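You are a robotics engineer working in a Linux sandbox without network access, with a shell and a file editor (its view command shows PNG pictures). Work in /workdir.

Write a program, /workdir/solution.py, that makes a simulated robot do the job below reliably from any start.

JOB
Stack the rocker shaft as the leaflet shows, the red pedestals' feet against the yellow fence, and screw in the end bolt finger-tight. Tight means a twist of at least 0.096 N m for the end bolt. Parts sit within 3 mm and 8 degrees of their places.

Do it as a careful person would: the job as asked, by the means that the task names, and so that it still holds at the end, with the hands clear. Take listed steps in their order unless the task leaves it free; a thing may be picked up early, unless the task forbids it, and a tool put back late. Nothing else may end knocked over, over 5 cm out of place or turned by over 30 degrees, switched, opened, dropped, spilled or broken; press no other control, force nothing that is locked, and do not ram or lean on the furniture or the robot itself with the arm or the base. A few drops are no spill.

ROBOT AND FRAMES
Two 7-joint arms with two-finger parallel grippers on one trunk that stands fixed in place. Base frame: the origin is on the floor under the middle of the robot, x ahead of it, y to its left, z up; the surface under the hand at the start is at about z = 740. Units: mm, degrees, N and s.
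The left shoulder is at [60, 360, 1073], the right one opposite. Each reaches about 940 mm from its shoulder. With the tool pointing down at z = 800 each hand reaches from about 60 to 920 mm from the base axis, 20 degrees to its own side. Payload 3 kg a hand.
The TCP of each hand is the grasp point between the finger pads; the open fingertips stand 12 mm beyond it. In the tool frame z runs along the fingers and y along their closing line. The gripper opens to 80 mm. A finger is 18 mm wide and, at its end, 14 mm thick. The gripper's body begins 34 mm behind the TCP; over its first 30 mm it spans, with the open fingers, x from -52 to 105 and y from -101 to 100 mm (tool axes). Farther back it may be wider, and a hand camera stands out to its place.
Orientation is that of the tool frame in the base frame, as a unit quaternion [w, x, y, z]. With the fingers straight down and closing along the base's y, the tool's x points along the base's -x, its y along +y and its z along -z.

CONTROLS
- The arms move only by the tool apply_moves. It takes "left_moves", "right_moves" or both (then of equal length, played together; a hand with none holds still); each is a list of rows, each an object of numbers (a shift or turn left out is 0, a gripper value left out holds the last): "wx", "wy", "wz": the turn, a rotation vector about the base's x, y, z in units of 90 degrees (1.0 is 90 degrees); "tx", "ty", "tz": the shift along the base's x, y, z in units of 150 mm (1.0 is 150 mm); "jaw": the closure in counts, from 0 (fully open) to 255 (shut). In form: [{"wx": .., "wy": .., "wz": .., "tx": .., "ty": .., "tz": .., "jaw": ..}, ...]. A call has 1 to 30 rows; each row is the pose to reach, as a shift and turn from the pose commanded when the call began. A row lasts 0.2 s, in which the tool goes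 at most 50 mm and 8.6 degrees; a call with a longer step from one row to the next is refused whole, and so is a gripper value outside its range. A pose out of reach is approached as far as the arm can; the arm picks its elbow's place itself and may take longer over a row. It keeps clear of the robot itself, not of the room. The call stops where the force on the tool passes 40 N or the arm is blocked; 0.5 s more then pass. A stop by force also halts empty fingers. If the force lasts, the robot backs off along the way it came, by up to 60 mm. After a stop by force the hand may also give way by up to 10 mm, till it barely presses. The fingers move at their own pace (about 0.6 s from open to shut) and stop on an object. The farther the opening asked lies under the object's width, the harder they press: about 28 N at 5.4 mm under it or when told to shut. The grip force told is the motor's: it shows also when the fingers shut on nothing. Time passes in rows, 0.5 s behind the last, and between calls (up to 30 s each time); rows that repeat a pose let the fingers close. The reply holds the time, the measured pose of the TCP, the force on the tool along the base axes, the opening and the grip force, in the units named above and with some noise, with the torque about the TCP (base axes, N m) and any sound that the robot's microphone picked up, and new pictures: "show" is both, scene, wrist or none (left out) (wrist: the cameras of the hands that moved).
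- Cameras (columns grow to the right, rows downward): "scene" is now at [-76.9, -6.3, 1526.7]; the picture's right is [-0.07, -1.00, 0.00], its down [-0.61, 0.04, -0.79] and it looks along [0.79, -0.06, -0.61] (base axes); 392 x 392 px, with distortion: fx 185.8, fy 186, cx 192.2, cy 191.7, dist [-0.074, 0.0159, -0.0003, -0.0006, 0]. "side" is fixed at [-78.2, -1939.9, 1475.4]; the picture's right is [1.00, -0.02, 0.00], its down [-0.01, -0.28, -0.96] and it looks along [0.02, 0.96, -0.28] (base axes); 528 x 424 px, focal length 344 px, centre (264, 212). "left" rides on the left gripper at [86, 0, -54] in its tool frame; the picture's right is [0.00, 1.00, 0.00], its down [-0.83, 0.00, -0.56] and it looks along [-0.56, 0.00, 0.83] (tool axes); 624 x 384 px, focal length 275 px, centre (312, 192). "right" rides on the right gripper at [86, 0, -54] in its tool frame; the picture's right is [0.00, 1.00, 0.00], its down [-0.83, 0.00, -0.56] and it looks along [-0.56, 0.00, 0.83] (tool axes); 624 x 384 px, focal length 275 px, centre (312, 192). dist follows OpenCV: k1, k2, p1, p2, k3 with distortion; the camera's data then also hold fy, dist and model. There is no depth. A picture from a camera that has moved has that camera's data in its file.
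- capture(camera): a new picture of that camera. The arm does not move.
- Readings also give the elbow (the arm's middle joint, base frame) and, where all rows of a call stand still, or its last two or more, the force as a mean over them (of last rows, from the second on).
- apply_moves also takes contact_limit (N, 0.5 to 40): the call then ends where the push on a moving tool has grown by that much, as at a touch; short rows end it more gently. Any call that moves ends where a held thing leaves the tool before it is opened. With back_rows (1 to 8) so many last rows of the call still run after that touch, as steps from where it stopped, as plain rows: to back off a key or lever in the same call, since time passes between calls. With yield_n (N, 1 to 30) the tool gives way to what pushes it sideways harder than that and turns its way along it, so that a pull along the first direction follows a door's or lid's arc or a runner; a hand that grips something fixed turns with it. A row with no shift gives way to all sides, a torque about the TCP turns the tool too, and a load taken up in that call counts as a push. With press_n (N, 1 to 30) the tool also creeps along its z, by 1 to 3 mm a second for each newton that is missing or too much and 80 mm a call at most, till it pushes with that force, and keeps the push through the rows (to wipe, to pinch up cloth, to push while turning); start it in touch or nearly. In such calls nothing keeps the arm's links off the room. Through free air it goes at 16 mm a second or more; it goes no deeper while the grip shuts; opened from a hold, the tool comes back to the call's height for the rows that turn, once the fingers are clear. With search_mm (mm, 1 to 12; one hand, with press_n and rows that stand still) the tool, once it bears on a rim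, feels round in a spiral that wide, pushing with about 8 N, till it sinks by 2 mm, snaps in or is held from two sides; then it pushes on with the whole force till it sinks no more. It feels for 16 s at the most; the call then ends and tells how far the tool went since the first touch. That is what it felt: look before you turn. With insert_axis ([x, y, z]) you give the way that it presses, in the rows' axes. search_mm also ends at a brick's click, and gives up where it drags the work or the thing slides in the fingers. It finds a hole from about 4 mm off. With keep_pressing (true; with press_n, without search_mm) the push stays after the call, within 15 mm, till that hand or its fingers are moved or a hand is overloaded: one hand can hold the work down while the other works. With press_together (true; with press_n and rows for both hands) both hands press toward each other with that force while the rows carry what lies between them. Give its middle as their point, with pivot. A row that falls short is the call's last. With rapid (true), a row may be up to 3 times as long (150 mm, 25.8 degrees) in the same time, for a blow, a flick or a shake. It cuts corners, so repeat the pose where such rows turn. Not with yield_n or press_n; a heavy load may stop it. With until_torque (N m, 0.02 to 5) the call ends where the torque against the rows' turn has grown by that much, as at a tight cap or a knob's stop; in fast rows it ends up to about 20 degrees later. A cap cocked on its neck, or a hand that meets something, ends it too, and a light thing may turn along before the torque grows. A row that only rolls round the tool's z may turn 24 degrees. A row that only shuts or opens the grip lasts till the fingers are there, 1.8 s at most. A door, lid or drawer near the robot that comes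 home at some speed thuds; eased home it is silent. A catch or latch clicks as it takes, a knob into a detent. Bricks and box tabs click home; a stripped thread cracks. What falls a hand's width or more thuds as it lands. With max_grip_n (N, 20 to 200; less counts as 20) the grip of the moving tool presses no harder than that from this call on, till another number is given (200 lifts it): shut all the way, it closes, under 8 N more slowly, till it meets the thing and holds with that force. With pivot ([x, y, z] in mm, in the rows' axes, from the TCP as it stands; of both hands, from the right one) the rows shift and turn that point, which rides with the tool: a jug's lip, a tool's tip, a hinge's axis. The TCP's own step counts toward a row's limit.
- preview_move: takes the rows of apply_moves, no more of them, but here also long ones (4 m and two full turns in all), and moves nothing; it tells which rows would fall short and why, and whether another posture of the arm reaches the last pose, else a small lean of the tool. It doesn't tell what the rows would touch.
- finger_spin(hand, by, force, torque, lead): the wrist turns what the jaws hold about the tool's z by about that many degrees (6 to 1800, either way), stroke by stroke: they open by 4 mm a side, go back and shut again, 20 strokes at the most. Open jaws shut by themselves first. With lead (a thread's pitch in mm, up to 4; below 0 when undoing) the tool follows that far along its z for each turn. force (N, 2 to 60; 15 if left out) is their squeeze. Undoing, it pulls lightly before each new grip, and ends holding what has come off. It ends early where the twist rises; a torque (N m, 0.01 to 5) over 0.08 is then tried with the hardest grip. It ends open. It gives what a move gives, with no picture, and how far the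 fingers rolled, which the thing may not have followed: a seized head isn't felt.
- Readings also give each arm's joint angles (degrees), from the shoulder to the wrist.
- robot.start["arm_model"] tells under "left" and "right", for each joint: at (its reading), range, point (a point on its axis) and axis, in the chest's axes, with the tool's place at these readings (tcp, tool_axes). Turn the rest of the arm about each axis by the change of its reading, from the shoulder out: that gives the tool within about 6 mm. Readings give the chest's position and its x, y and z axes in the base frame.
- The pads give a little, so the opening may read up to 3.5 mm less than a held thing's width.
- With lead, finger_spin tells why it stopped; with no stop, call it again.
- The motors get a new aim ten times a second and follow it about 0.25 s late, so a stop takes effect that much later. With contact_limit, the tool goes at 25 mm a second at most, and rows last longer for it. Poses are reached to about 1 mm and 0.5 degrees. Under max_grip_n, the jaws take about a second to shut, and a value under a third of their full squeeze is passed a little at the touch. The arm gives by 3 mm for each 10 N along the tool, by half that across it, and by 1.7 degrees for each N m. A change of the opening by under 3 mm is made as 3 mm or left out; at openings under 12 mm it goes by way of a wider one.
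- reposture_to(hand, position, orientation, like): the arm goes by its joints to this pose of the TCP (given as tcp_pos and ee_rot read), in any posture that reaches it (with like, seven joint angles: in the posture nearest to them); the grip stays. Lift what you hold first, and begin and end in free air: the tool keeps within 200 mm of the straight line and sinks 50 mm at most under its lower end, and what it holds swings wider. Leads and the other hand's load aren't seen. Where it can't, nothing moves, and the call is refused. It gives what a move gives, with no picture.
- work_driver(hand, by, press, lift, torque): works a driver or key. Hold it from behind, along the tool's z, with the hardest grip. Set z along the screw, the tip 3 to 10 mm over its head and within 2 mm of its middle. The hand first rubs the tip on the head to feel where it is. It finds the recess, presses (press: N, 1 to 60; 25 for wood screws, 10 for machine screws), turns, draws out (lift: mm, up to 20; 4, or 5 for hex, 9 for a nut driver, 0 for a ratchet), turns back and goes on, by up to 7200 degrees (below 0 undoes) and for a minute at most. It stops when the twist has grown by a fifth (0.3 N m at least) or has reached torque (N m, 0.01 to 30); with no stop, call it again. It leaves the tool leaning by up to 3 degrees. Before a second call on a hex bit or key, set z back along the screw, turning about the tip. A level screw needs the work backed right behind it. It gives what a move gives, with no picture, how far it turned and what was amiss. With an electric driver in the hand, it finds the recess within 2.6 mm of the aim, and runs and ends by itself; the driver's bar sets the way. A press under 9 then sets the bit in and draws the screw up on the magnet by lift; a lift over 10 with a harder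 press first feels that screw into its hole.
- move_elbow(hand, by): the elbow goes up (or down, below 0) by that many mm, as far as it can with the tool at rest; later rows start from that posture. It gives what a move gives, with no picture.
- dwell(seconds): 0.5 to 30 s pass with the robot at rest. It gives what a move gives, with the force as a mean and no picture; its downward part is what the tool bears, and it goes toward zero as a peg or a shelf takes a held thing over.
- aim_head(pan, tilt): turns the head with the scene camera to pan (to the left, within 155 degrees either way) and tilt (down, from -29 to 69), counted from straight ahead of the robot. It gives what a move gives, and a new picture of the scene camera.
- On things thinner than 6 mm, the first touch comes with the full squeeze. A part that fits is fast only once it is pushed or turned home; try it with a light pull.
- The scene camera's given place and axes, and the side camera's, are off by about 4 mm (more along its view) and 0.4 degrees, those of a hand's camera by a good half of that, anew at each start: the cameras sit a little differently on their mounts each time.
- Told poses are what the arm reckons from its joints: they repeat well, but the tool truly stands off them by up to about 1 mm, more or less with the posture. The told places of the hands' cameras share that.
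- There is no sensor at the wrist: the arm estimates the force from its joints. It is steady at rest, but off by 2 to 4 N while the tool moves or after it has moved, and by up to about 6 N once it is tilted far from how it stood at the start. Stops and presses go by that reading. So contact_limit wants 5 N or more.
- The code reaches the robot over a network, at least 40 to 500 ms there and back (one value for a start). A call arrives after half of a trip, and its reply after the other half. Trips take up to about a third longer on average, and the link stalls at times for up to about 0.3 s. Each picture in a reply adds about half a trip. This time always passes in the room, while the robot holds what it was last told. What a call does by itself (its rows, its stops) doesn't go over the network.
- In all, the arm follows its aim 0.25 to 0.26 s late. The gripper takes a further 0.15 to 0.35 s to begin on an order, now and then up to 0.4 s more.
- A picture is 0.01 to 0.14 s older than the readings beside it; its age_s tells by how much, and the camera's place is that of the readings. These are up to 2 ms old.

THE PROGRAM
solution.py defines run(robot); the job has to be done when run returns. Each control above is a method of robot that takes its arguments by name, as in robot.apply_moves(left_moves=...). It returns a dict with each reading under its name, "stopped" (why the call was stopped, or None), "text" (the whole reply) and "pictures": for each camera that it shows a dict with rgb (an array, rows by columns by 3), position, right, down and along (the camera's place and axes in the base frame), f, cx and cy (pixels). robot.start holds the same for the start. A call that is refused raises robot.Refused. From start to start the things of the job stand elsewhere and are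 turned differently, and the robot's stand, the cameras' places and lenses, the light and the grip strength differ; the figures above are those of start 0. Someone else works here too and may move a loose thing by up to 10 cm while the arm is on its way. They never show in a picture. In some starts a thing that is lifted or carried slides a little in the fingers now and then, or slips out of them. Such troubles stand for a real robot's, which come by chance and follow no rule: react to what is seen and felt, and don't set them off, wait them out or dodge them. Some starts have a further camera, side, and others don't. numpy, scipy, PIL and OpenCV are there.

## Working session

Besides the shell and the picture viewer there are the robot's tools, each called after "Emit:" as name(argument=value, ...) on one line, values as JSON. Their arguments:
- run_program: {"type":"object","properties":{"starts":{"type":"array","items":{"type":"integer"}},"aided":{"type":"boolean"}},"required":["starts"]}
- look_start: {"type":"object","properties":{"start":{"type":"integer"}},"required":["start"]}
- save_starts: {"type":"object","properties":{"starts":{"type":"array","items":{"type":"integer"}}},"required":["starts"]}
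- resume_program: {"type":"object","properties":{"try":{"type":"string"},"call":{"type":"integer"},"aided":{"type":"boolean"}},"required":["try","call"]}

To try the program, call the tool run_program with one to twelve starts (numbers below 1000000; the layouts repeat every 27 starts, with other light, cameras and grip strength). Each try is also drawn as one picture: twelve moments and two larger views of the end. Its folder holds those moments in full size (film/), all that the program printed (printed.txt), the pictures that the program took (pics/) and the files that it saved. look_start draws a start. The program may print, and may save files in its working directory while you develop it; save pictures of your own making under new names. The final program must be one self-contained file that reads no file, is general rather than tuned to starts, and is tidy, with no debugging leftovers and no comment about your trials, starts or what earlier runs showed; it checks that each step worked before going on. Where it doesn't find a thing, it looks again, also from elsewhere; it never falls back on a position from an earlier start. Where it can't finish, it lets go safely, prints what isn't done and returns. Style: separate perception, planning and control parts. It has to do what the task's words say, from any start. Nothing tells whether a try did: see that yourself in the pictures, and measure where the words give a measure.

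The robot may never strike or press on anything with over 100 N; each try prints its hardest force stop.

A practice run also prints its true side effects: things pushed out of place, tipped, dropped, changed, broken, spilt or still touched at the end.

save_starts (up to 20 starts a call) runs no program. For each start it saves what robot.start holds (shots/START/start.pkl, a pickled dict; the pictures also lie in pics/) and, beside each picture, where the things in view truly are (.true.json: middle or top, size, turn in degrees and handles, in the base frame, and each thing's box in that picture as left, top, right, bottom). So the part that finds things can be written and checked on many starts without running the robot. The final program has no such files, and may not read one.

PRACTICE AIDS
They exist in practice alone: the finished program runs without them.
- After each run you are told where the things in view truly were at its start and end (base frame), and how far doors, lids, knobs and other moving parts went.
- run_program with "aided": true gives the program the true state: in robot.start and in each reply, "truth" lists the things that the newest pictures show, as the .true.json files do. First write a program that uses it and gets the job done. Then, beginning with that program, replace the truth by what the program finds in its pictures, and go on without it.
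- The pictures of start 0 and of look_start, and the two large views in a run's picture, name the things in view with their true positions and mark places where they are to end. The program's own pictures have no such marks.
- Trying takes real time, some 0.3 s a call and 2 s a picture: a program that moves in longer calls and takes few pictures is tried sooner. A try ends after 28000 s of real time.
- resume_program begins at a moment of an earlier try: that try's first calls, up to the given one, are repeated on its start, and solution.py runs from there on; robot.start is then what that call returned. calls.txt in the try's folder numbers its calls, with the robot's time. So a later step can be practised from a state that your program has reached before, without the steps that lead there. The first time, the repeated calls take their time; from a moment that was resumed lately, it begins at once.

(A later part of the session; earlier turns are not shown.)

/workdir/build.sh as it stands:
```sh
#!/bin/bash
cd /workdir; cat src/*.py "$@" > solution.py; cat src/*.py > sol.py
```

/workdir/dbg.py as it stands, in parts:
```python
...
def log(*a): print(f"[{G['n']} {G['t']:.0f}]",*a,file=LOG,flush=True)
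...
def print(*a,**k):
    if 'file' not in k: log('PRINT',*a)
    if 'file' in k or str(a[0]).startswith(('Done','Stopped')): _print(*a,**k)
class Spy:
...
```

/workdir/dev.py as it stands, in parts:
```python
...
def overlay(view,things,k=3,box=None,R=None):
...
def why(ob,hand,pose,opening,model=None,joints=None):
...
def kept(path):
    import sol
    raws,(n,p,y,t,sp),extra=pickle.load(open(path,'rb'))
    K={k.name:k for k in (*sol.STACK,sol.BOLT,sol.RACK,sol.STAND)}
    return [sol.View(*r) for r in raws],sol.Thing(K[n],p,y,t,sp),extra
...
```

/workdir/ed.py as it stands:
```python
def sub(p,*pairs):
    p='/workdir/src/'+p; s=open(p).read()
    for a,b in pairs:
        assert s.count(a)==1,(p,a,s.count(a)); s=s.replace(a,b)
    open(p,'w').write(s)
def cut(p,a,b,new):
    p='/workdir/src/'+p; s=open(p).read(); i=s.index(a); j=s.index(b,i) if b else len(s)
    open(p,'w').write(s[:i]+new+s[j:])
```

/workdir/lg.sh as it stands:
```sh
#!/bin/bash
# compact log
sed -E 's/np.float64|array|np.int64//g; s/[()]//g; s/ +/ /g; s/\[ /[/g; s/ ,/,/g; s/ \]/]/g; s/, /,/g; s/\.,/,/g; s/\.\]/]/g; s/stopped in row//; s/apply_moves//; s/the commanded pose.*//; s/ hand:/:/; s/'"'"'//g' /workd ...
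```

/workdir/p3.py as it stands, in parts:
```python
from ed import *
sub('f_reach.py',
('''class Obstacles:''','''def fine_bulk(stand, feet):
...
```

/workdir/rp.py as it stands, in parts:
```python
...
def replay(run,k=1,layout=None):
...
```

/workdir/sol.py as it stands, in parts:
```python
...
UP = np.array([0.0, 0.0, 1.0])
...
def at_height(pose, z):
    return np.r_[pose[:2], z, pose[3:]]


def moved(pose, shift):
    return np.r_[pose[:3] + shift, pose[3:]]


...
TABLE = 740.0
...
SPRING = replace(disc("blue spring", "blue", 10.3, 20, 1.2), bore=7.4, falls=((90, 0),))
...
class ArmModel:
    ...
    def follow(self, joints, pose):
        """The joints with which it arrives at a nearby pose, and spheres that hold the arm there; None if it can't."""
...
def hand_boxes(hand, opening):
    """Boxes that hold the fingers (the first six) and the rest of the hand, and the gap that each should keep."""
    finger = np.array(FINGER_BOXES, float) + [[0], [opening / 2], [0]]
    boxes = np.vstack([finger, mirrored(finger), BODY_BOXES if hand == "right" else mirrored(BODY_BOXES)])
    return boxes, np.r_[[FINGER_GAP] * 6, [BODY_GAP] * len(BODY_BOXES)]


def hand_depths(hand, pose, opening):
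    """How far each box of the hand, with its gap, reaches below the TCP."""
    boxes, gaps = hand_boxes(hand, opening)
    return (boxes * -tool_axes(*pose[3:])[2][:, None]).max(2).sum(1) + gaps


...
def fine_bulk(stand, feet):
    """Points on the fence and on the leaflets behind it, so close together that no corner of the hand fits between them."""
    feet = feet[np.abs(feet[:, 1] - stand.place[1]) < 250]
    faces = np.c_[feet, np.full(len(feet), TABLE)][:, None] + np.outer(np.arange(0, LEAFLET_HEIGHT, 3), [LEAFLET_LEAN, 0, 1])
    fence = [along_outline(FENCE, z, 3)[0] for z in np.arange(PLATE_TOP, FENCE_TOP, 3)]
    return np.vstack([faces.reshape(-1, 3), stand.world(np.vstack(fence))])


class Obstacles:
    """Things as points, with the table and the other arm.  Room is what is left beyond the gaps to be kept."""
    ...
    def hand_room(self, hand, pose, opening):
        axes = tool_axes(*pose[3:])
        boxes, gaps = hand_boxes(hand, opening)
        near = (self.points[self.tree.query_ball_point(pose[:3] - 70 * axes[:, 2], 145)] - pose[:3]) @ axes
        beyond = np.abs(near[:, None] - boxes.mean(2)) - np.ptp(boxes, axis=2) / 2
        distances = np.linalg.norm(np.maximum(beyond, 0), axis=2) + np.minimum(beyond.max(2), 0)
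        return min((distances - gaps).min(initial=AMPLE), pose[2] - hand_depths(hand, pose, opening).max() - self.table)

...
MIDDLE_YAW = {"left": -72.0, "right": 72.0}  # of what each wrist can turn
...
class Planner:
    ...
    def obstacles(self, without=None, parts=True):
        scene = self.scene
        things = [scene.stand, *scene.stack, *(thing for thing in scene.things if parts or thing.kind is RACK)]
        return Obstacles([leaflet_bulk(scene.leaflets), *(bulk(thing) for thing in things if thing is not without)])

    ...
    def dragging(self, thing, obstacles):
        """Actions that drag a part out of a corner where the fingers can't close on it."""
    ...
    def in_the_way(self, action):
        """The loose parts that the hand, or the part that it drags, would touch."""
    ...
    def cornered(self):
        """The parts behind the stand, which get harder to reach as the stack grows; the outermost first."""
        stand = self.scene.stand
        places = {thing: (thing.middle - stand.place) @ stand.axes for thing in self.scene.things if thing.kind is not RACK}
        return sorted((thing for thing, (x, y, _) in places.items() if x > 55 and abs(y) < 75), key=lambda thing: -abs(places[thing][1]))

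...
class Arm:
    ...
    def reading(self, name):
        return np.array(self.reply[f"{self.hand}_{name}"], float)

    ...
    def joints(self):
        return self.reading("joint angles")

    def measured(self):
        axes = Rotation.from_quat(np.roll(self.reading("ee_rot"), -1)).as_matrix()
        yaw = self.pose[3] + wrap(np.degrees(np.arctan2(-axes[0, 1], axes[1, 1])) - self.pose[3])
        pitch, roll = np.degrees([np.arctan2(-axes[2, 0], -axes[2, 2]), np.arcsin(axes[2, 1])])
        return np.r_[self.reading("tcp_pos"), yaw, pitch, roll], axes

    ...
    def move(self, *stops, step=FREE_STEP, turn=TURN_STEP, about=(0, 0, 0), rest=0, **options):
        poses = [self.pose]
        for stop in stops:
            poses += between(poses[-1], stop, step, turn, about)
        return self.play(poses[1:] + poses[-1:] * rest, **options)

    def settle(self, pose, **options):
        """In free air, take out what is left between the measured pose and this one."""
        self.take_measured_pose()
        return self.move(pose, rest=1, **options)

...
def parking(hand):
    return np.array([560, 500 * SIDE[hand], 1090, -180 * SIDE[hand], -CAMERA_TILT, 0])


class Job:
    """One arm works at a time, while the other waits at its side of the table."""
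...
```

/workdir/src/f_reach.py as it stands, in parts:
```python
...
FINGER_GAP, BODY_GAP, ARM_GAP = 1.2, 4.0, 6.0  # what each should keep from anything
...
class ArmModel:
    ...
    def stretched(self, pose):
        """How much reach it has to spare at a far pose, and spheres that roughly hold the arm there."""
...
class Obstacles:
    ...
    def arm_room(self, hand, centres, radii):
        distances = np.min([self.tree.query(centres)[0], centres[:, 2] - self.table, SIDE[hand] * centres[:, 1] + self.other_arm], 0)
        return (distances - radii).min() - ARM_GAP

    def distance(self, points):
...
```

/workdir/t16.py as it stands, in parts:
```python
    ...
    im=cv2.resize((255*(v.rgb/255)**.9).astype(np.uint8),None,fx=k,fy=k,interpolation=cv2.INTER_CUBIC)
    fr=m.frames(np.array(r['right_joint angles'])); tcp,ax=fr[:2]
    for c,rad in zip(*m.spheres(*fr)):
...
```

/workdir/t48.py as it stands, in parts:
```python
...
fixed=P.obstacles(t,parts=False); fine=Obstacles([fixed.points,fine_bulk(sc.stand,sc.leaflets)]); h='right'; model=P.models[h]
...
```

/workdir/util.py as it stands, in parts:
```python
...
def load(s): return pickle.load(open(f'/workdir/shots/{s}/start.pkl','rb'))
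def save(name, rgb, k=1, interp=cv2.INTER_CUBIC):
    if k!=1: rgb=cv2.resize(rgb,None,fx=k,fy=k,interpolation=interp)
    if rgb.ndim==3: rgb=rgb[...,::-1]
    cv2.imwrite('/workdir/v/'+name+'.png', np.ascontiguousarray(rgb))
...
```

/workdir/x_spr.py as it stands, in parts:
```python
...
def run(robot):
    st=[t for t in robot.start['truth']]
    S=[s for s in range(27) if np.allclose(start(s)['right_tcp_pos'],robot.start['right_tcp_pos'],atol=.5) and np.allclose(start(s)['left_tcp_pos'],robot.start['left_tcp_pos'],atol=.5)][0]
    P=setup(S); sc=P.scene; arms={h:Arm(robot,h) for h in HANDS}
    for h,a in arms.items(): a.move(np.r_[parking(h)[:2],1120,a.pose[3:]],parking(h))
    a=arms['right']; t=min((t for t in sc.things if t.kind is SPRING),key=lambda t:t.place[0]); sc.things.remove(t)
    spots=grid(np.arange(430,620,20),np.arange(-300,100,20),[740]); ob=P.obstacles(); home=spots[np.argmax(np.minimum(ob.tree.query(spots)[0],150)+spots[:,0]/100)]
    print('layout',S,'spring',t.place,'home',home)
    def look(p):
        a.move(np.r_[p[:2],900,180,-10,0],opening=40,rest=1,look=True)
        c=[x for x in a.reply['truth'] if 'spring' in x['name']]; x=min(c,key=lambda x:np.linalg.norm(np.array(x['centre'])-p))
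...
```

View /workdir/runs/038_start37/film.png

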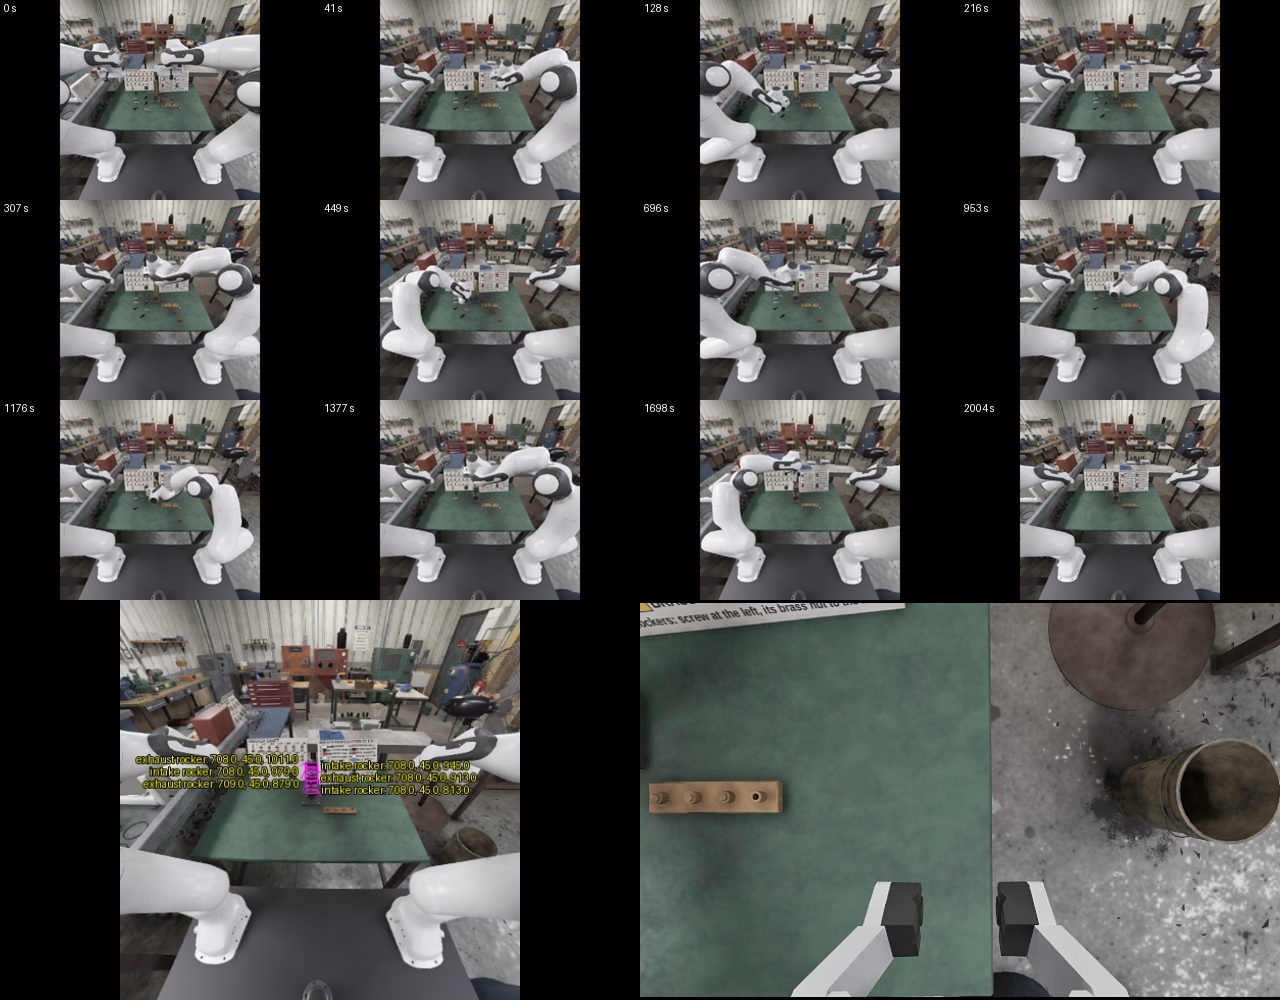

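```bash
cd /workdir && ./lg.sh 038_start75 | sed -n 1,22p | cut -c1-230; echo; ./lg.sh 038_start78 | grep -E "spring|SURVEY|PRINT|stop" | sed -n 1,75p | cut -c1-200
```

```text
[15 55] SURVEY#1 True 20 [709.8 -99.9 740] 0.0 {left: [709.8,-100.1,1021.9],right: [709.8,-99.7,1022.1]} [end bolt,[580.5,-290,754],0.0]
[15 55] ACTION 0 black rocker drag,right,blue spring,[845.3,-49.1,810.7,198,-20.8,-55.1],room 11,open 80,[864.8,-113.8,740],0.0 78s
[21 95] table#2 blue spring 1 s0.64 [854.8,-80.7,740],-3,0.0 moved [0.8 -0.2 -0] err [-0.2,0.3,-0],-126.7,0
[22 98] stop  18 [847.7 -49. 854.5] [-1.7 -4.1 1.2] 79.9  2 right: the arm was blocked forearm on something outside; the commanded pos
[22 98] PRINT Trouble: the hand touched something.
[39 149] SURVEY#3 True 20 [709.8 -99.9 740] 0.0 {left: [709.8,-100.1,1021.9],right: [709.8,-99.7,1022.1]} [end bolt,[580.5,-290,754],0.0]
[39 149] ACTION 0 black rocker carry,right,red pedestal,[770,-251.4,755.5,87,0,0],room 26,open 56,[450,-225,740],0.0 108s
[46 196] table#4 red pedestal 1 s0.84 [763.8,-251.6,740],-3,0.0 moved [2.3 -0.6 0] err [0.2,-0,0],0.3,0
[47 200] table#5 red pedestal 2 s0.83 [763.7,-251,740],-3,0.0 moved [-0.1 0.6 0] err [0.2,0.5,0],0.2,0
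[57 222] table#6 red pedestal 1 s0.84 [449.5,-224.9,740],0,0.0 moved [-0.5 0.1 0] err [0,0.1,0],0.4,0
[59 228] ACTION 0 black rocker drag,right,blue spring,[855.5,-52.1,812.3,168,0,-59.6],room 10,open 80,[823.3,-227.7,740],0.0 8s
[61 242] table#7 blue spring 1 s0.21 [847.6,-87.1,750.4],59,90 moved [-6.9 -6.1 10.4] err [-7.4,-6.1,10.4],-65.0,0
[61 242] PRINT Trouble: the blue spring needs another approach.
[66 252] ACTION 0 black rocker drag,right,blue spring,[852.4,-56.7,812.6,194.2,-16.6,-54.3],room 13,open 80,[767.6,-237.1,750.4],90 34s
[68 286] table#8 blue spring 1 s0.65 [854.7,-80.8,740],-162,0.0 moved [7.1 6.3 -10.4] err [-0.3,0.2,-0],73.9,0
[68 286] PRINT Trouble: the blue spring needs another approach.
[73 297] ACTION 0 black rocker drag,right,silver rocker,[814.7,-109.6,779.8,115.1,30.3,-25],room 9,open 47,[791,-256.5,740],0.0 45s
[78 338] table#9 silver rocker 1 s0.56 [791.9,-104.8,740],168,0.0 moved [0.9 1.7 0] err [0.1,1.7,0],0.2,0
[79 341] table#10 silver rocker 2 s0.56 [792,-104.7,740],168,0.0 moved [0.1 0.1 0] err [0.2,1.8,0],0.1,0
[81 347] stop  5 [815.9 -107.4 782.3] [-1.4 -1.4 -0.8] 46.8  17 right: the force on the tool changed by as much as was asked; the commanded
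[85 358] table#11 silver rocker 1 s0.46 [791,-247.2,740],171,0.0 moved [-0.9 7.5 -0] err [0,2.4,0],-0.1,0
[90 370] ACTION 0 black rocker stack,right,black rocker,[607.8,131.7,753.5,-3,0,0],room 30,open 80,None 49s

[14 52] SURVEY#1 True 20 [759.9 -50.1 740] 0.4 {left: [760,-50.3,1021.5],right: [759.9,-50,1021.2]} [end bolt,[699,-375.5,740],0.0]
[28 123] stop  5 [508.5 -156. 755.5] [0.2 0.9 0.7] 42.9  8 right: the force on the tool changed by as much as was asked; the commanded 
[36 138] ACTION 0 black rocker drag,right,blue spring,[847.6,-26.6,811.9,12,15.2,58.4],room -2,open 80,[858.8,-90.2,740],0.0 5s
[39 159] table#5 blue spring 1 s0.00 None moved None err None
[40 163] table#6 blue spring 2 s0.00 None moved None err None
[42 169] stop  5 [848.8 -26.9 811.8] [-0.2 0.7 3] 79.5  18 right: the force on the tool changed by as much as was asked; the commanded
[45 173] table#7 blue spring 1 s0.64 [857.9,-86.2,740],-1,0.0 moved [-0.8 4.1 0] err [-0.1,0.8,0],142.0,0
[51 199] ACTION 0 black rocker drag,right,blue spring,[812.9,-78.4,781.8,-91.1,-54.6,-10.9],room 4,open 80,[816.6,-230.3,740],0.0 51s
[54 249] table#8 blue spring 1 s0.56 [858.2,-86.3,740],-1,0.0 moved [0.2 -0.2 0] err [0.2,0.7,0],142.0,0
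[55 252] table#9 blue spring 2 s0.46 [857.9,-86.3,740],-1,0.0 moved [-0.3 -0. 0] err [-0.1,0.7,0],141.9,0
[57 258] stop  5 [814.4 -78. 781.6] [0.8 -2.4 2.9] 79.8  18 right: the force on the tool changed by as much as was asked; the commanded
[61 268] table#10 blue spring 1 s0.00 None moved None err None
[61 268] PRINT Trouble: the blue spring isnt where it was left.
[79 319] SURVEY#11 True 20 [759.9 -50.1 740] 0.4 {left: [760,-50.3,1021.5],right: [759.9,-50,1021.2]} [end bolt,[698.5,-375,740],0.0]
[162 511] ACTION 3 blue spring stack,right,blue spring,[552.5,-90,755,120,0,0],room 30,open 34,None 0s
[169 526] table#32 blue spring 1 s0.63 [553.4,-90.5,740],2,0.0 moved [0.9 -0.5 0] err [0.4,-0.5,0],-174.6,0
[170 529] table#33 blue spring 2 s0.63 [553.4,-90.7,740],-1,0.0 moved [0. -0.1 -0] err [0.4,-0.7,-0],-178.0,0
[175 540] hand#34 s0.28 blue spring [0.1,0.1,-0.1],-4.5,3.1 w 20.2 true tilt 34
[185 563] shaft#35 blue spring s0.48 [0.4,-0.4,-0.9],2.5 true [0.1,-0,0.8],-124.0,0
[230 658] PRINT Trouble: the fingers didnt close on it.
[247 718] SURVEY#45 True 15 [759.9 -50.1 740] 0.4 {left: [760,-50.3,1021.5],right: [759.9,-50,1021.2]} [end bolt,[699,-375,740],0.0]
[499 1267] stop  8 [755.6 -54.8 948.8] [-0.2 -0.3 -3] 67.5  4 left: the force on the tool changed by as much as was asked; the commanded p
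[507 1279] ACTION 13 blue spring drag,right,blue spring,[862.6,-110.4,778.3,116,4.8,-25.5],room 12,open 12,[762.1,-164,740],0.0 115s
[514 1326] table#98 blue spring 1 s0.50 [848.9,-116.3,750.4],-113,90 moved [5.9 8.2 10.4] err [3.9,8.7,14.4],1.2,90
[514 1326] PRINT Trouble: the blue spring needs another approach.
[516 1334] ACTION 13 blue spring drag,right,blue spring,[798.1,-154.3,771.8,130.4,0,0],room 16,open 80,[768.9,-266.3,750.4],90 65s
[518 1368] table#99 blue spring 1 s0.51 [839.8,-136.5,750.4],65,90 moved [-9.1 -20.3 0] err [-5.2,-11.5,14.4],179.4,90
[518 1368] PRINT Trouble: the blue spring needs another approach.
[520 1374] ACTION 13 blue spring drag,right,blue spring,[805.6,-167,771.8,127,-0,0],room 24,open 80,[759.8,-286.5,750.4],90 81s
[522 1409] table#100 blue spring 1 s0.51 [847.5,-118.6,750.4],-109,90 moved [7.7 17.9 0] err [2.5,6.4,14.4],5.1,90
[522 1409] PRINT Trouble: the blue spring needs another approach.
[524 1414] ACTION 13 blue spring drag,right,blue spring,[833.8,-182,772.9,-18.2,8,-0],room 24,open 80,[767.5,-268.6,750.4],90 77s
[527 1454] table#101 blue spring 1 s0.52 [841.3,-135.5,750.4],71,90 moved [-6.2 -16.9 -0] err [-3.7,-10.5,14.4],-175.2,90
[527 1454] PRINT Trouble: the blue spring needs another approach.
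[530 1464] ACTION 13 blue spring drag,right,blue spring,[810.7,-169.6,771.8,133.2,-0,0],room 24,open 80,[761.3,-285.5,750.4],90 77s
[532 1498] table#102 blue spring 1 s0.55 [848.5,-118.3,750.4],-114,90 moved [7.2 17.2 -0] err [3.5,6.7,14.4],-0.2,90
[532 1498] PRINT Trouble: the blue spring needs another approach.
[534 1504] ACTION 13 blue spring drag,right,blue spring,[802,-162.7,771.8,-41.4,-0,-0],room 10,open 80,[768.5,-268.3,750.4],90 68s
[537 1546] table#103 blue spring 1 s0.45 [841.7,-133.8,750.4],74,90 moved [-6.8 -15.5 0] err [-3.3,-8.8,14.4],-172.2,90
[537 1546] PRINT Trouble: the blue spring needs another approach.
[543 1561] ACTION 13 blue spring drag,right,blue spring,[806.1,-163.8,771.8,144.7,0,0],room 16,open 80,[761.7,-283.8,750.4],90 64s
[545 1596] table#104 blue spring 1 s0.47 [840,-135.8,750.4],68,90 moved [-1.8 -1.9 -0] err [-5,-10.8,14.4],-178.2,90
[546 1598] table#105 blue spring 2 s0.51 [848.3,-116.5,750.4],-112,90 moved [8.3 19.3 0] err [3.3,8.5,14.4],1.8,90
[546 1598] PRINT Trouble: the blue spring needs another approach.
[548 1603] ACTION 13 blue spring drag,right,blue spring,[837.2,-111.8,777.8,-5,-0,21.3],room 14,open 8,[798.3,-266.5,750.4],90 79s
[551 1644] table#106 blue spring 1 s0.47 [841.6,-133.3,750.4],68,90 moved [-6.7 -16.8 -0] err [-3.4,-8.3,14.4],-178.1,90
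[551 1644] PRINT Trouble: the blue spring needs another approach.
[554 1657] ACTION 13 blue spring drag,right,blue spring,[877.9,-168,774,212,-20,0],room 18,open 80,[761.6,-283.3,750.4],90 70s
[556 1692] table#107 blue spring 1 s0.45 [848.2,-115.9,750.4],-107,90 moved [6.6 17.4 0] err [3.2,9.1,14.4],7.2,90
[556 1692] PRINT Trouble: the blue spring needs another approach.
[558 1698] ACTION 13 blue spring drag,right,blue spring,[840.9,-112.2,777.3,161,0,-22.4],room 10,open 4,[768.2,-265.9,750.4],90 76s
[560 1733] table#108 blue spring 1 s0.50 [841.1,-133.3,750.4],65,90 moved [-7.1 -17.4 -0] err [-3.9,-8.3,14.4],179.1,90
[560 1733] PRINT Trouble: the blue spring needs another approach.
[562 1740] ACTION 13 blue spring drag,right,blue spring,[808.2,-130.6,773.3,109.3,10.8,0.1],room 7,open 45,[761.1,-283.3,750.4],90 69s
[564 1775] table#109 blue spring 1 s0.53 [840.1,-136.5,750.4],68,90 moved [-1. -3.2 -0] err [-4.9,-11.5,14.4],-178.5,90
[565 1777] table#110 blue spring 2 s0.50 [840.9,-134.6,750.4],67,90 moved [0.8 2. -0] err [-4.1,-9.6,14.4],-179.4,90
[567 1783] stop  5 [808. -133.2 774.1] [-0.1 -0.6 2.7] 45.0  17 right: the force on the tool changed by as much as was asked; the commanded
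[571 1793] table#111 blue spring 1 s0.00 None moved None err None
[571 1793] PRINT Trouble: the blue spring isnt where it was left.
[588 1838] SURVEY#112 True 7 [759.9 -50.1 740] 0.4 {left: [760,-50.3,1021.5],right: [759.9,-50,1021.2]} [end bolt,[699,-375,740],0.0]
[588 1838] ACTION 13 blue spring carry,right,blue spring,[837.7,-142.8,754.9,-15,10,0],room 11,open 34,[510,-165,740],0.0 4s
[596 1870] table#113 blue spring 1 s0.57 [838.9,-142.6,740],2,0.0 moved [0.4 0.4 0] err [-0.1,-0.6,0],83.3,180
[597 1874] table#114 blue spring 2 s0.56 [837.8,-142.2,740],-4,0.0 moved [-1. 0.4 -0] err [-1.2,-0.2,-0],76.6,180
[604 1892] stop  5 [508.8 -165. 754.8] [-0.4 1. 1.8] 20.3  8 right: the force on the tool changed by as much as was asked; the commanded 
[607 1896] table#115 blue spring 1 s0.57 [511.2,-166,740],3,0.0 moved [1.2 -1. 0] err [0.2,-0,0],78.6,180
[609 1905] ACTION 13 blue spring stack,right,blue spring,[511.2,-166,755,122.6,0,0],room 30,open 34,None 1s
[611 1910] table#116 blue spring 1 s0.66 [511,-165.1,740],-3,0.0 moved [-0.2 0.9 0] err [0,0.9,0],72.7,180
[612 1914] table#117 blue spring 2 s0.62 [511.2,-165.4,740],-2,0.0 moved [0.2 -0.3 -0] err [0.2,0.6,-0],74.3,180
[617 1925] hand#118 s0.28 blue spring [0.1,0,-0],2.7,0.1 w 20.2 true tilt 146
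[627 1942] shaft#119 blue spring s0.54 [-0.2,0,0.9],-5.3 true [0.1,-0,0.8],-11.0,180
[631 1950] stop  7 [737.6 -55.9 947.6] [-1. 0.9 1.7] 33.9  13 right: the force on the tool changed by as much as was asked; the commanded
[786 2292] stop  7 [737.6 -56.2 879.5] [-1. -0.9 -0.4] 33.8  13 right: the force on the tool changed by as much as was asked; the commanded
[809 2344] stop  6 [755.2 -49.4 1049.5] [-2.4 -0.8 1.2] 16.2  8 right: the force on the tool changed by as much as was asked; the commanded 
[812 2349] stop  6 [760.1 -50.3 1047.3] [-2.5 -1.3 1.2] 16.2  10 right: the force on the tool changed by as much as was asked; the commanded
[815 2355] stop  6 [759.6 -49.9 1047] [-1.5 -0.5 -1.5] 16.2  7 right: the force on the tool changed by as much as was asked; the commanded 
```

```bash
cd /workdir && cat > t52.py <<'EOF'
from rp import *
P,V=replay('038_start75',1); sc=P.scene
raws,_,_=pickle.load(open('runs/038_start75/002_table.pkl','rb')); r=raws[0][0]
j=np.array(r['right_joint angles']); print('joints',j,r['right_tcp_pos'],r['right_elbow'])
m=P.models['right']; pose=np.array([846.1,-49.3,810.7,198,-20.8,-55.1])
t=[t for t in sc.things if t.kind is SPRING and abs(t.place[1]+81)<9][0]
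ob=Obstacles([P.obstacles(t).points,fine_bulk(sc.stand,sc.leaflets)])
for dz in (90,70,55,44,35,22,10,0):
    x=moved(pose,dz*UP); j,(c,rad)=m.follow(j,x); d,i=ob.tree.query(c)
    print(dz,j.round(),(d-rad).round(),ob.points[i[(d-rad).argmin()]].round(),round(ob.hand_room('right',x,80),1))
    if dz==44: print(c.round(), ob.points[i].round())
L=sc.leaflets; print(L[np.abs(L[:,1]+100)<260][::6].round().astype(int).tolist())
EOF
OMP_NUM_THREADS=1 python t52.py; ls runs/038_start75/film | head -20; sed -n 15,24p runs/038_start75/calls.txt
```

```text
joints [ -15.6   81.4   62.9   56.6   -5.9   45.5 -186.3] [844.9, -48.5, 899.8] [385.9, -375.2, 1083.0]
90 [ -16.   81.   63.   57.   -6.   46. -186.] [ 44.  24.  28.  88. 146. 201. 262. 279.  43.  59.  80. 106.] [ 740. -120. 1010.] 29.5
70 [ -15.   83.   63.   55.   -6.   45. -188.] [ 43.  18.  16.  78. 138. 196. 248. 267.  43.  59.  81. 104.] [ 740. -120. 1010.] 25.8
55 [ -14.   85.   62.   53.   -6.   46. -189.] [ 42.  17.   8.  71. 132. 193. 237. 257.  43.  59.  81. 105.] [ 740. -120. 1010.] 23.7
44 [ -13.   86.   62.   52.   -6.   46. -189.] [ 41.  16.   4.  67. 128. 190. 229. 250.  43.  59.  81. 105.] [ 740. -120. 1010.] 23.9
[[ 738. -216.  959.]
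 [ 737. -192.  997.]
 [ 736. -174. 1025.]
 [ 681. -208. 1054.]
 [ 627. -253. 1064.]
 [ 573. -320. 1040.]
 [ 519. -365. 1050.]
 [ 437. -421. 1084.]
 [ 833. -154.  922.]
 [ 829. -188.  943.]
 [ 825. -221.  964.]
 [ 821. -255.  986.]] [[ 742. -120.  958.]
 [ 742. -120.  997.]
 [ 740. -120. 1010.]
 [ 710. -107. 1022.]
 [ 704. -105. 1022.]
 [ 704. -105. 1022.]
 [ 578. -298.  776.]
 [ 578. -298.  776.]
 [ 751. -118.  922.]
 [ 749. -120.  943.]
 [ 749. -120.  964.]
 [ 749. -120.  985.]]
35 [ -13.   87.   62.   51.   -6.   46. -190.] [ 41.  16.   2.  64. 125. 188. 222. 244.  43.  59.  81. 105.] [ 740. -120. 1010.] 23.9
22 [ -12.   89.   62.   49.   -6.   46. -191.] [ 40.  15.   1.  60. 121. 186. 212. 236.  43.  59.  81. 105.] [ 742. -120. 1006.] 18.8
10 [ -11.   90.   62.   47.   -6.   46. -192.] [ 39.  14.   1.  58. 118. 176. 203. 228.  43.  59.  81. 105.] [ 742. -120.  994.] 6.8
0 [ -10.   91.   62.   45.   -6.   47. -192.] [ 39.  14.   0.  57. 116. 168. 195. 221.  43.  59.  81. 105.] [ 742. -120.  985.] -3.2
[[900, -358], [900, -332], [900, -304], [900, -278], [900, -250], [900, -224], [900, -196], [900, -170], [900, -142], [900, -116], [867, 20], [867, 46], [867, 74], [867, 100], [868, 128], [872, 154]]
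00_0s.png
01_41s.png
02_117s.png
03_182s.png
04_328s.png
05_479s.png
06_667s.png
07_921s.png
08_1266s.png
09_1505s.png
10_1759s.png
11_2060s.png
15 54.8 s apply_moves
16 86.1 s apply_moves
17 87.2 s apply_moves
18 89.2 s reposture_to
19 90.4 s apply_moves
20 93.5 s apply_moves
21 95.3 s apply_moves
22 98.5 s apply_moves
23 102.4 s apply_moves
24 105.4 s apply_moves
```

```bash
cd /workdir && cat t47.py; cat > p5.py <<'EOF'
from ed import *
sub('f_reach.py',('''        return (distances - radii).min() - ARM_GAP
''','''        room = (distances - radii).min() - ARM_GAP
        return min(room, 5 * room)  # the arm can't be squeezed past anything, as the hand can
'''))
EOF
python p5.py; ./build.sh dbg.py; cat > t53.py <<'EOF'
from rp import *
P,V=replay(sys.argv[1],int(sys.argv[2])); sc=P.scene
for t in P.cornered():
  if t.kind is SPRING:
    print(t.place); fixed=P.obstacles(t,parts=False); t0=time.time()
    A=list(islice(P.dragging(t,fixed),6)); print('time',time.time()-t0)
    fine=Obstacles([fixed.points,fine_bulk(sc.stand,sc.leaflets)])
    for room,h,hold in sorted(list(P.pressings.values())[-1],key=lambda e:-e[0])[:8]:
        pose=hold.pose(t,MIDDLE_YAW[h]); m=P.models[h]; reach,sp=m.stretched(pose)
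        print(round(room,1),h,pose,round(hold.opening),'reach',round(reach,1),'arm',round(fine.arm_room(h,*sp),1),'push',hold.push,'flaw',round(hold.flaw,1),why(fine,h,pose,hold.opening))
    for a in A: print('  act',a.hand,a.pose,round(a.room,1),a.entry[1],a.target.place-t.place,a.joints.round(),[(b.kind.name,b.place.round()) for b in P.in_the_way(a)])
EOF
OMP_NUM_THREADS=1 python t53.py 038_start75 1 | cut -c1-260
```

```text
from t20 import *
def first_bad(fine,m,h,j,w,op,least):
    for x,r in m.along(j,w):
        if r is None or min(fine.arm_room(h,*r[1]),fine.hand_room(h,x,op))<least: return f'{x.round()} '+why(fine,h,x,op,m,j),j
        j=r[0]
    return 'ok',j
def diag(P,t,n=4):
    sc=P.scene; print('cornered',t.kind.name,t.place,(t.place-sc.stand.place).round())
    fixed=P.obstacles(t,parts=False); t0=time.time()
    A=list(islice(P.dragging(t,fixed),4)); print('time',time.time()-t0)
    fine=Obstacles([fixed.points,fine_bulk(sc.stand,sc.leaflets)])
    for k,(room,h,hold) in enumerate(sorted(list(P.pressings.values())[-1],key=lambda e:-e[0])[:6]):
        pose=hold.pose(t,MIDDLE_YAW[h]); m=P.models[h]
        print(round(room,1),h,pose,round(hold.opening),hold.push,'flaw %.1f'%hold.flaw,'reach',round(m.stretched(pose)[0],1),why(fine,h,pose,hold.opening))
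        least=np.clip(room-2.5,SQUEEZE,0); J=None
        for entry in ([FROM_ABOVE]+[np.array([s+HOVER*UP,s+NEAR*UP,14*UP]) for s in P.sidesteps(pose)]) if not A and k<n else ():
          stops=[*(moved(pose,s) for s in entry),pose]; msgs=[]
          for way in P.ways_up(h,stops[0]):
            a,j=first_bad(fine,m,h,P.joints[h],way[::-1],hold.opening,least)
            if a=='ok':
                a,j=first_bad(fine,m,h,j,stops,hold.opening,least); msgs=['down '+a]
                if a=='ok': J=j
                break
            msgs.append(a)
          print('    entry',entry[0].round(),msgs[0][:170])
        for s in drag_shifts(h,hold)[::-1][:12] if J is not None else ():
            print('      shift',s.round(),fine.let_slide(bulk(t),s),first_bad(fine,m,h,J,[pose,moved(pose,s),moved(pose,s+20*UP)],hold.opening,least)[0][:140])
    for a in A: print('  act',a.hand,a.pose,round(a.room,1),a.entry[0].round(),a.target.place-t.place,[(b.kind.name,b.place.round()) for b in P.in_the_way(a)])
if __name__=='__main__':
  s=int(sys.argv[1]); P=setup(s)
  for t in P.cornered():
    if t.kind.name.endswith(sys.argv[2]): diag(P,t)
[854.  -80.5 740. ]
time 54.518699407577515
-4.0 right [848.15 -49.83 811.31 194.16 -18.16 -56.65] 80 reach 7.1 arm -3.9 push [ 0.24 -0.97 -0.  ] flaw 0.1  table body -3.9
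-4.6 right [899.4  -81.17 802.59 -87.61 -51.8   40.35] 80 reach -1.3 arm 3.8 push [-1.   -0.04 -0.  ] flaw 0.3 body:-4.6@[ 974. -120.  872.] table body -4.6
-8.9 left [804.82 -93.85 773.27  98.94 -58.53   0.65] 80 reach -2.8 arm 45.5 push [-0.17  0.98 -0.  ] flaw 0.0 f0:-6.7@[ 757. -104.  775.] f1:-6.6@[751. -97. 781.] f2:-8.9@[747. -80. 787.] body:-7.9@[742. -80. 808.]
-8.9 left [804.82 -93.84 773.26  98.94 -58.59   0.65] 80 reach -2.8 arm 45.4 push [-0.17  0.98 -0.  ] flaw 0.0 f0:-6.7@[ 757. -104.  775.] f1:-6.6@[751. -97. 781.] f2:-8.9@[747. -80. 787.] body:-7.9@[742. -80. 808.]
-9.2 right [869.29 -59.32 813.14 140.    17.69 -62.24] 80 reach 17.5 arm -9.1 push [-0.64 -0.77 -0.  ] flaw 0.6 cam:-9.1@[ 944. -142.  818.] table body -9.2
-9.9 right [803.9  -83.48 774.21 -80.55 -60.3   -1.97] 80 reach -3.4 arm 43.1 push [ 0.1  -0.99 -0.  ] flaw 0.0 F0:-3.6@[751. -82. 775.] F1:-6.3@[ 751. -100.  781.] F2:-9.9@[ 751. -114.  787.] body:-9.7@[ 749. -120.  810.]
-11.4 left [ 840.35 -112.55  809.51 -200.01  -45.75   53.24] 80 reach -4.7 arm 17.6 push [ 0.34  0.94 -0.  ] flaw 0.0 body:-4.8@[751. -94. 925.] plug:1.5@[767. -96. 810.] hdl:-11.4@[744. -80. 910.] table body -11.4
-12.1 right [864.75 -81.12 776.18 173.06 -37.96  32.85] 0 reach -5.1 arm -6.1 push [-0.96 -0.28 -0.  ] flaw 0.0 body:-2.3@[875.  24. 755.] table body -12.0
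```

```bash
cd /workdir && python - <<'EOF'
from dev import *
V,t,_=kept('runs/038_start75/002_table.pkl'); V2,t2,_=kept('runs/038_start75/007_table.pkl'); V3,t3,_=kept('runs/038_start75/008_table.pkl')
import cv2
from util import load
S,_,_=kept('runs/038_start75/001_survey.pkl')
ims=[overlay(v,[t],k=1) for v in (V[0],V2[0],V3[0],S[1])]
save('a1',np.vstack([np.hstack(ims[:2]),np.hstack(ims[2:])]))
EOF
```

```text
(no output)
```

View /workdir/v/a1.png

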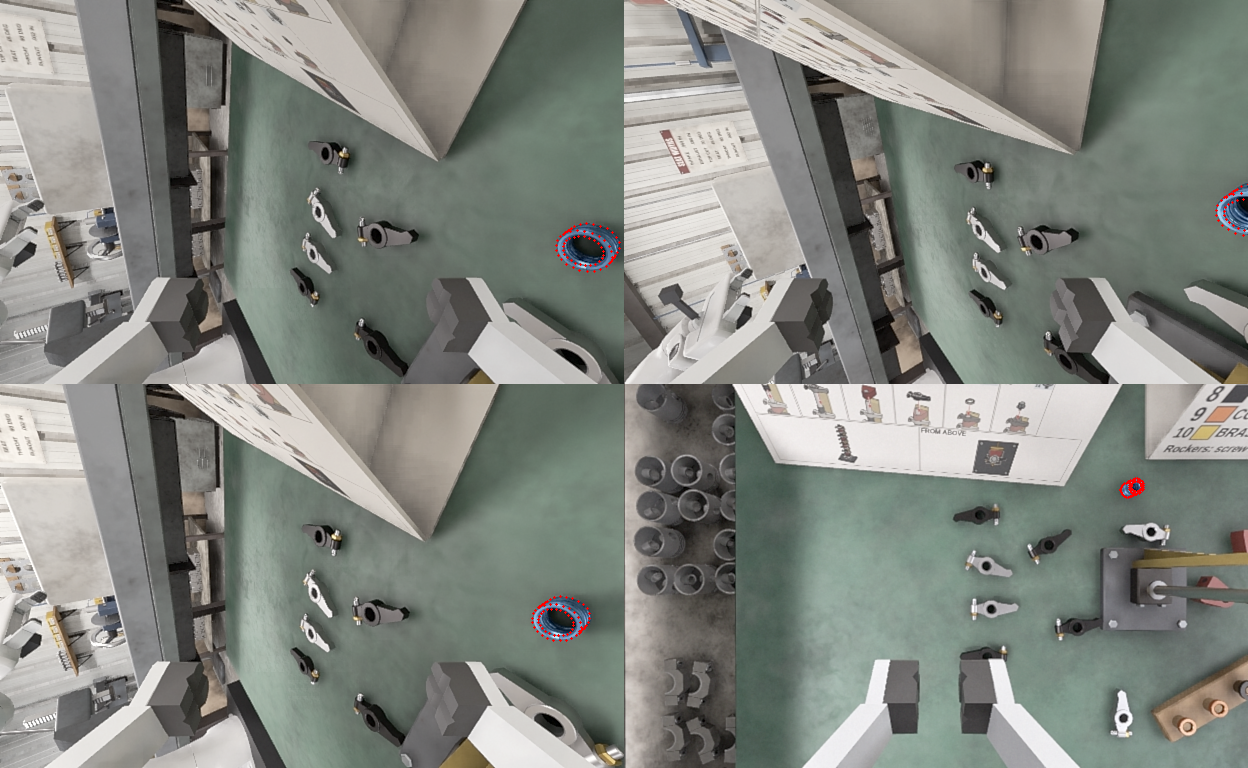

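```bash
cd /workdir && cat > x_body.py <<'EOF'
def run(robot):
    robot=Spy(robot); job=Job(robot)
    for hand, arm in job.arms.items():
        arm.move(np.r_[parking(hand)[:2], 1120, arm.pose[3:]], parking(hand))
    arm=job.arms['right']
    arm.move(np.array([640,-420,950,180,0,0.]),opening=0)
    for yaw,pitch,roll,op in [(180,0,0,0),(180,0,-30,80),(180,-20,-45,80),(180,0,-45,0),(180,0,-55,0),(180,0,-65,0),(180,-20,-55,0),(180,20,-55,0),(180,-40,-55,0),(180,-50,-40,0),(0,0,45,0),(0,0,55,0),(0,0,65,0),(0,20,55,0),(0,-20,55,0),(0,-50,40,0)]:
        p=np.array([640,-400,0,yaw,pitch,roll],float); boxes,gaps=hand_boxes('right',op); d=hand_depths('right',p,op)-gaps
        p[2]=TABLE+d.max()
        arm.move(at_height(arm.pose,900),at_height(p,900),moved(p,14*UP),opening=op,rest=1); arm.settle(moved(p,14*UP))
        arm.move(moved(p,-14*UP),step=1.5,contact_limit=6)
        m=arm.measured()[0]; d=hand_depths('right',m,op)-gaps
        log(yaw,pitch,roll,op,'box',d.argmax(),'model corner over table %.1f'%(m[2]-d.max()-TABLE),m,arm.reading('wrist_force'))
    arm.move(at_height(arm.pose,950))
EOF
./build.sh dbg.py x_body.py
```

```text
(no output)
```

Emit:
run_program(starts=[75], aided=true)

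```text
start 75: the program ran to its end; ended at 145 s after 55 calls; force stops 0; side effects: none; picture: runs/039_start75/film.png
truly, at the start (base frame, mm): exhaust rocker middle [614.0, 132.0, 747.0], turned 87.0 degrees; rocker pedestal middle [702.0, -201.0, 749.0], turned -27.0 degrees; intake rocker middle [530.0, -70.0, 747.0], turned -2.0 degrees; spacer spring middle [855.0, -81.0, 750.0], turned 34.0 degrees; intake rocker middle [680.0, 117.0, 747.0], turned -90.0 degrees; rocker pedestal middle [702.0, -344.0, 749.0], turned -113.0 degrees; exhaust rocker middle [654.0, -7.0, 747.0], turned -82.0 degrees; copper ring middle [521.0, -146.0, 766.0], turned -56.0 degrees; oil feed banjo middle [799.0, -487.0, 745.0], turned 84.0 degrees; copper ring middle [546.0, -189.0, 766.0], turned -65.0 degrees; exhaust rocker middle [774.0, 34.0, 747.0], turned -62.0 degrees; rocker pedestal middle [772.0, -252.0, 749.0], turned -93.0 degrees; intake rocker middle [740.0, 125.0, 747.0], turned -113.0 degrees; spacer spring middle [841.0, -298.0, 750.0], turned 84.0 degrees; intake rocker middle [795.0, -102.0, 747.0], turned 78.0 degrees; rocker pedestal middle [813.0, -350.0, 749.0], turned -71.0 degrees
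truly, at the end (base frame, mm): exhaust rocker middle [614.0, 132.0, 747.0], turned 87.0 degrees; rocker pedestal middle [702.0, -201.0, 749.0], turned -27.0 degrees; intake rocker middle [530.0, -70.0, 747.0], turned -2.0 degrees; spacer spring middle [855.0, -81.0, 750.0], turned 34.0 degrees; intake rocker middle [680.0, 117.0, 747.0], turned -90.0 degrees; rocker pedestal middle [702.0, -344.0, 749.0], turned -113.0 degrees; exhaust rocker middle [654.0, -7.0, 747.0], turned -82.0 degrees; copper ring middle [521.0, -146.0, 766.0], turned -56.0 degrees; oil feed banjo middle [799.0, -487.0, 745.0], turned 84.0 degrees; copper ring middle [546.0, -189.0, 766.0], turned -65.0 degrees; exhaust rocker middle [774.0, 34.0, 747.0], turned -62.0 degrees; rocker pedestal middle [772.0, -252.0, 749.0], turned -93.0 degrees; intake rocker middle [740.0, 125.0, 747.0], turned -113.0 degrees; spacer spring middle [841.0, -298.0, 750.0], turned 84.0 degrees; intake rocker middle [795.0, -102.0, 747.0], turned 78.0 degrees; rocker pedestal middle [813.0, -350.0, 749.0], turned -71.0 degrees
```

```bash
cd /workdir && ./lg.sh 039_start75 | grep -v "by as much" | cut -c1-200 | head -60; grep -n "FINGER_BOXES" -A2 src/c_view.py | head
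```

```text
[8 25] 180 0 0 0 box 0 model corner over table 0.4 [640.4 -399.4 752.5 180.1 -0.1 -0.2] [-1.1 -0.6 1.2]
[11 33] 180 0 -30 80 box 0 model corner over table 0.5 [640. -401. 778.1 179.9 -0.1 -29.9] [-2.2 -1. -0.2]
[14 41] 180 -20 -45 80 box 6 model corner over table -5.1 [640.6 -400.3 789.1 179.9 -19.8 -44.7] [-1.1 -1.4 0.9]
[17 49] 180 0 -45 0 box 6 model corner over table -6.5 [640.5 -400.2 781.5 179.9 0.1 -44.9] [-0.8 -1.6 2.3]
[20 57] 180 0 -55 0 box 6 model corner over table -5.7 [640.1 -400.7 798.3 180.2 -0.1 -54.9] [-1.4 -0.8 0.9]
[23 64] 180 0 -65 0 box 6 model corner over table -4.5 [640.3 -401. 813.6 180.1 -0.2 -65] [-1. -2.6 -0.1]
[26 72] 180 -20 -55 0 box 6 model corner over table -7.7 [640.1 -399.7 801.1 179.6 -19.6 -54.6] [-1.2 -1.5 1]
[29 81] 180 20 -55 0 box 6 model corner over table -7.8 [640.6 -400. 801.1 179.7 20.3 -54.5] [-1.9 -2.3 2]
[32 90] 180 -40 -55 0 box 6 model corner over table -8.9 [640.5 -399.3 806.9 179.5 -39.4 -54.4] [0. -3. -1.1]
[35 99] 180 -50 -40 0 box 6 model corner over table -10.2 [640.4 -399.8 791.2 179.9 -49.7 -39.9] [-1. -2.6 0.3]
[36 101] MISS right [640. -400. 802.1 0. 0. 45] [640. -400. 900.2 171.1 -47.4 -35.6] [-71.2 51.1 62.3 143.3 -1.3 -32.7 -191.1]
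[37 102] MISS right [640. -400. 802.1 0. 0. 45] [640.2 -399.9 901.2 170.2 -46.7 -35.7] [-70. 49.3 61.1 143.3 -2.5 -32.7 -187.9]
[38 103] MISS right [640. -400. 774.1 0. 0. 45] [640.2 -401.4 900.8 169.6 -46.3 -35.3] [-69.7 48.7 60.9 143.3 -1.9 -32.6 -187.7]
[38 103] 0 0 45 0 box 6 model corner over table 108.0 [640.2 -401.4 900.8 169.6 -46.3 -35.3] [-1.2 -0.4 -2.4]
[39 104] MISS right [640. -400. 818.1 0. 0. 55] [639.9 -401.4 900.8 168.8 -45.8 -35] [-67.9 46.4 58.7 143.3 -4. -32.8 -183.5]
[40 105] MISS right [640. -400. 818.1 0. 0. 55] [639.7 -401.2 901.1 169. -45.8 -35.1] [-68.4 46.8 59.4 143.4 -3.3 -32.7 -184.6]
[41 106] MISS right [640. -400. 790.1 0. 0. 55] [639.9 -401.5 902. 167.7 -45.2 -34.4] [-67.2 45.2 58.9 143.5 -1.5 -32.9 -184.1]
[41 106] 0 0 55 0 box 6 model corner over table 111.3 [639.9 -401.5 902. 167.7 -45.2 -34.4] [1.9 -1.1 -0.6]
[42 107] MISS right [640. -400. 832.1 0. 0. 65] [639.7 -401.5 900.7 167.4 -44.5 -34.2] [-67. 45. 58.7 143.4 -1.2 -32.4 -183.9]
[43 108] MISS right [640. -400. 832.1 0. 0. 65] [640.1 -401.5 900.6 167. -44.7 -33.7] [-66.9 45.3 59.6 143.3 1.6 -32.9 -186.3]
[44 109] MISS right [640. -400. 804.1 0. 0. 65] [640. -402.3 901. 166.2 -44.1 -33.2] [-65. 42.9 57.3 143.3 -0.1 -32.7 -182.5]
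[44 109] 0 0 65 0 box 6 model corner over table 112.7 [640. -402.3 901. 166.2 -44.1 -33.2] [-0.6 -1.1 -2]
[45 111] MISS right [640. -400. 823.5 0. 20. 55] [639.9 -402.5 900.8 164.4 -43.1 -32.4] [-61.2 39.3 53.5 143.3 -1.6 -32.7 -176.9]
[48 125] 0 20 55 0 box 6 model corner over table -8.3 [640.4 -400.3 800.8 -0.7 19.3 54.8] [-2.7 -2.5 -0.7]
[51 134] 0 -20 55 0 box 6 model corner over table -9.0 [640.3 -400.2 800.8 -0.1 -20. 55.2] [-1.5 -3. 1.1]
[54 143] 0 -50 40 0 box 6 model corner over table -10.3 [641.2 -400.1 790.6 0.1 -49.6 39.6] [-0.9 -1.7 3]
16:FINGER_BOXES = (((-9, 9), (0, 14.5), (-5, 12)), ((-10, 10), (7.5, 21), (-14, -3)), ((-11, 11), (7.5, 26.5), (-34, -14)))
17-
18-
--
110:        for side, box in product((-1, 1), FINGER_BOXES):
111-            corners = grid(*(np.array(box) + [-grow, grow])) + [0, self.opening / 2, 0]
112-            self.fill(mask, self.project_tool(corners * [1, side, 1]))
```

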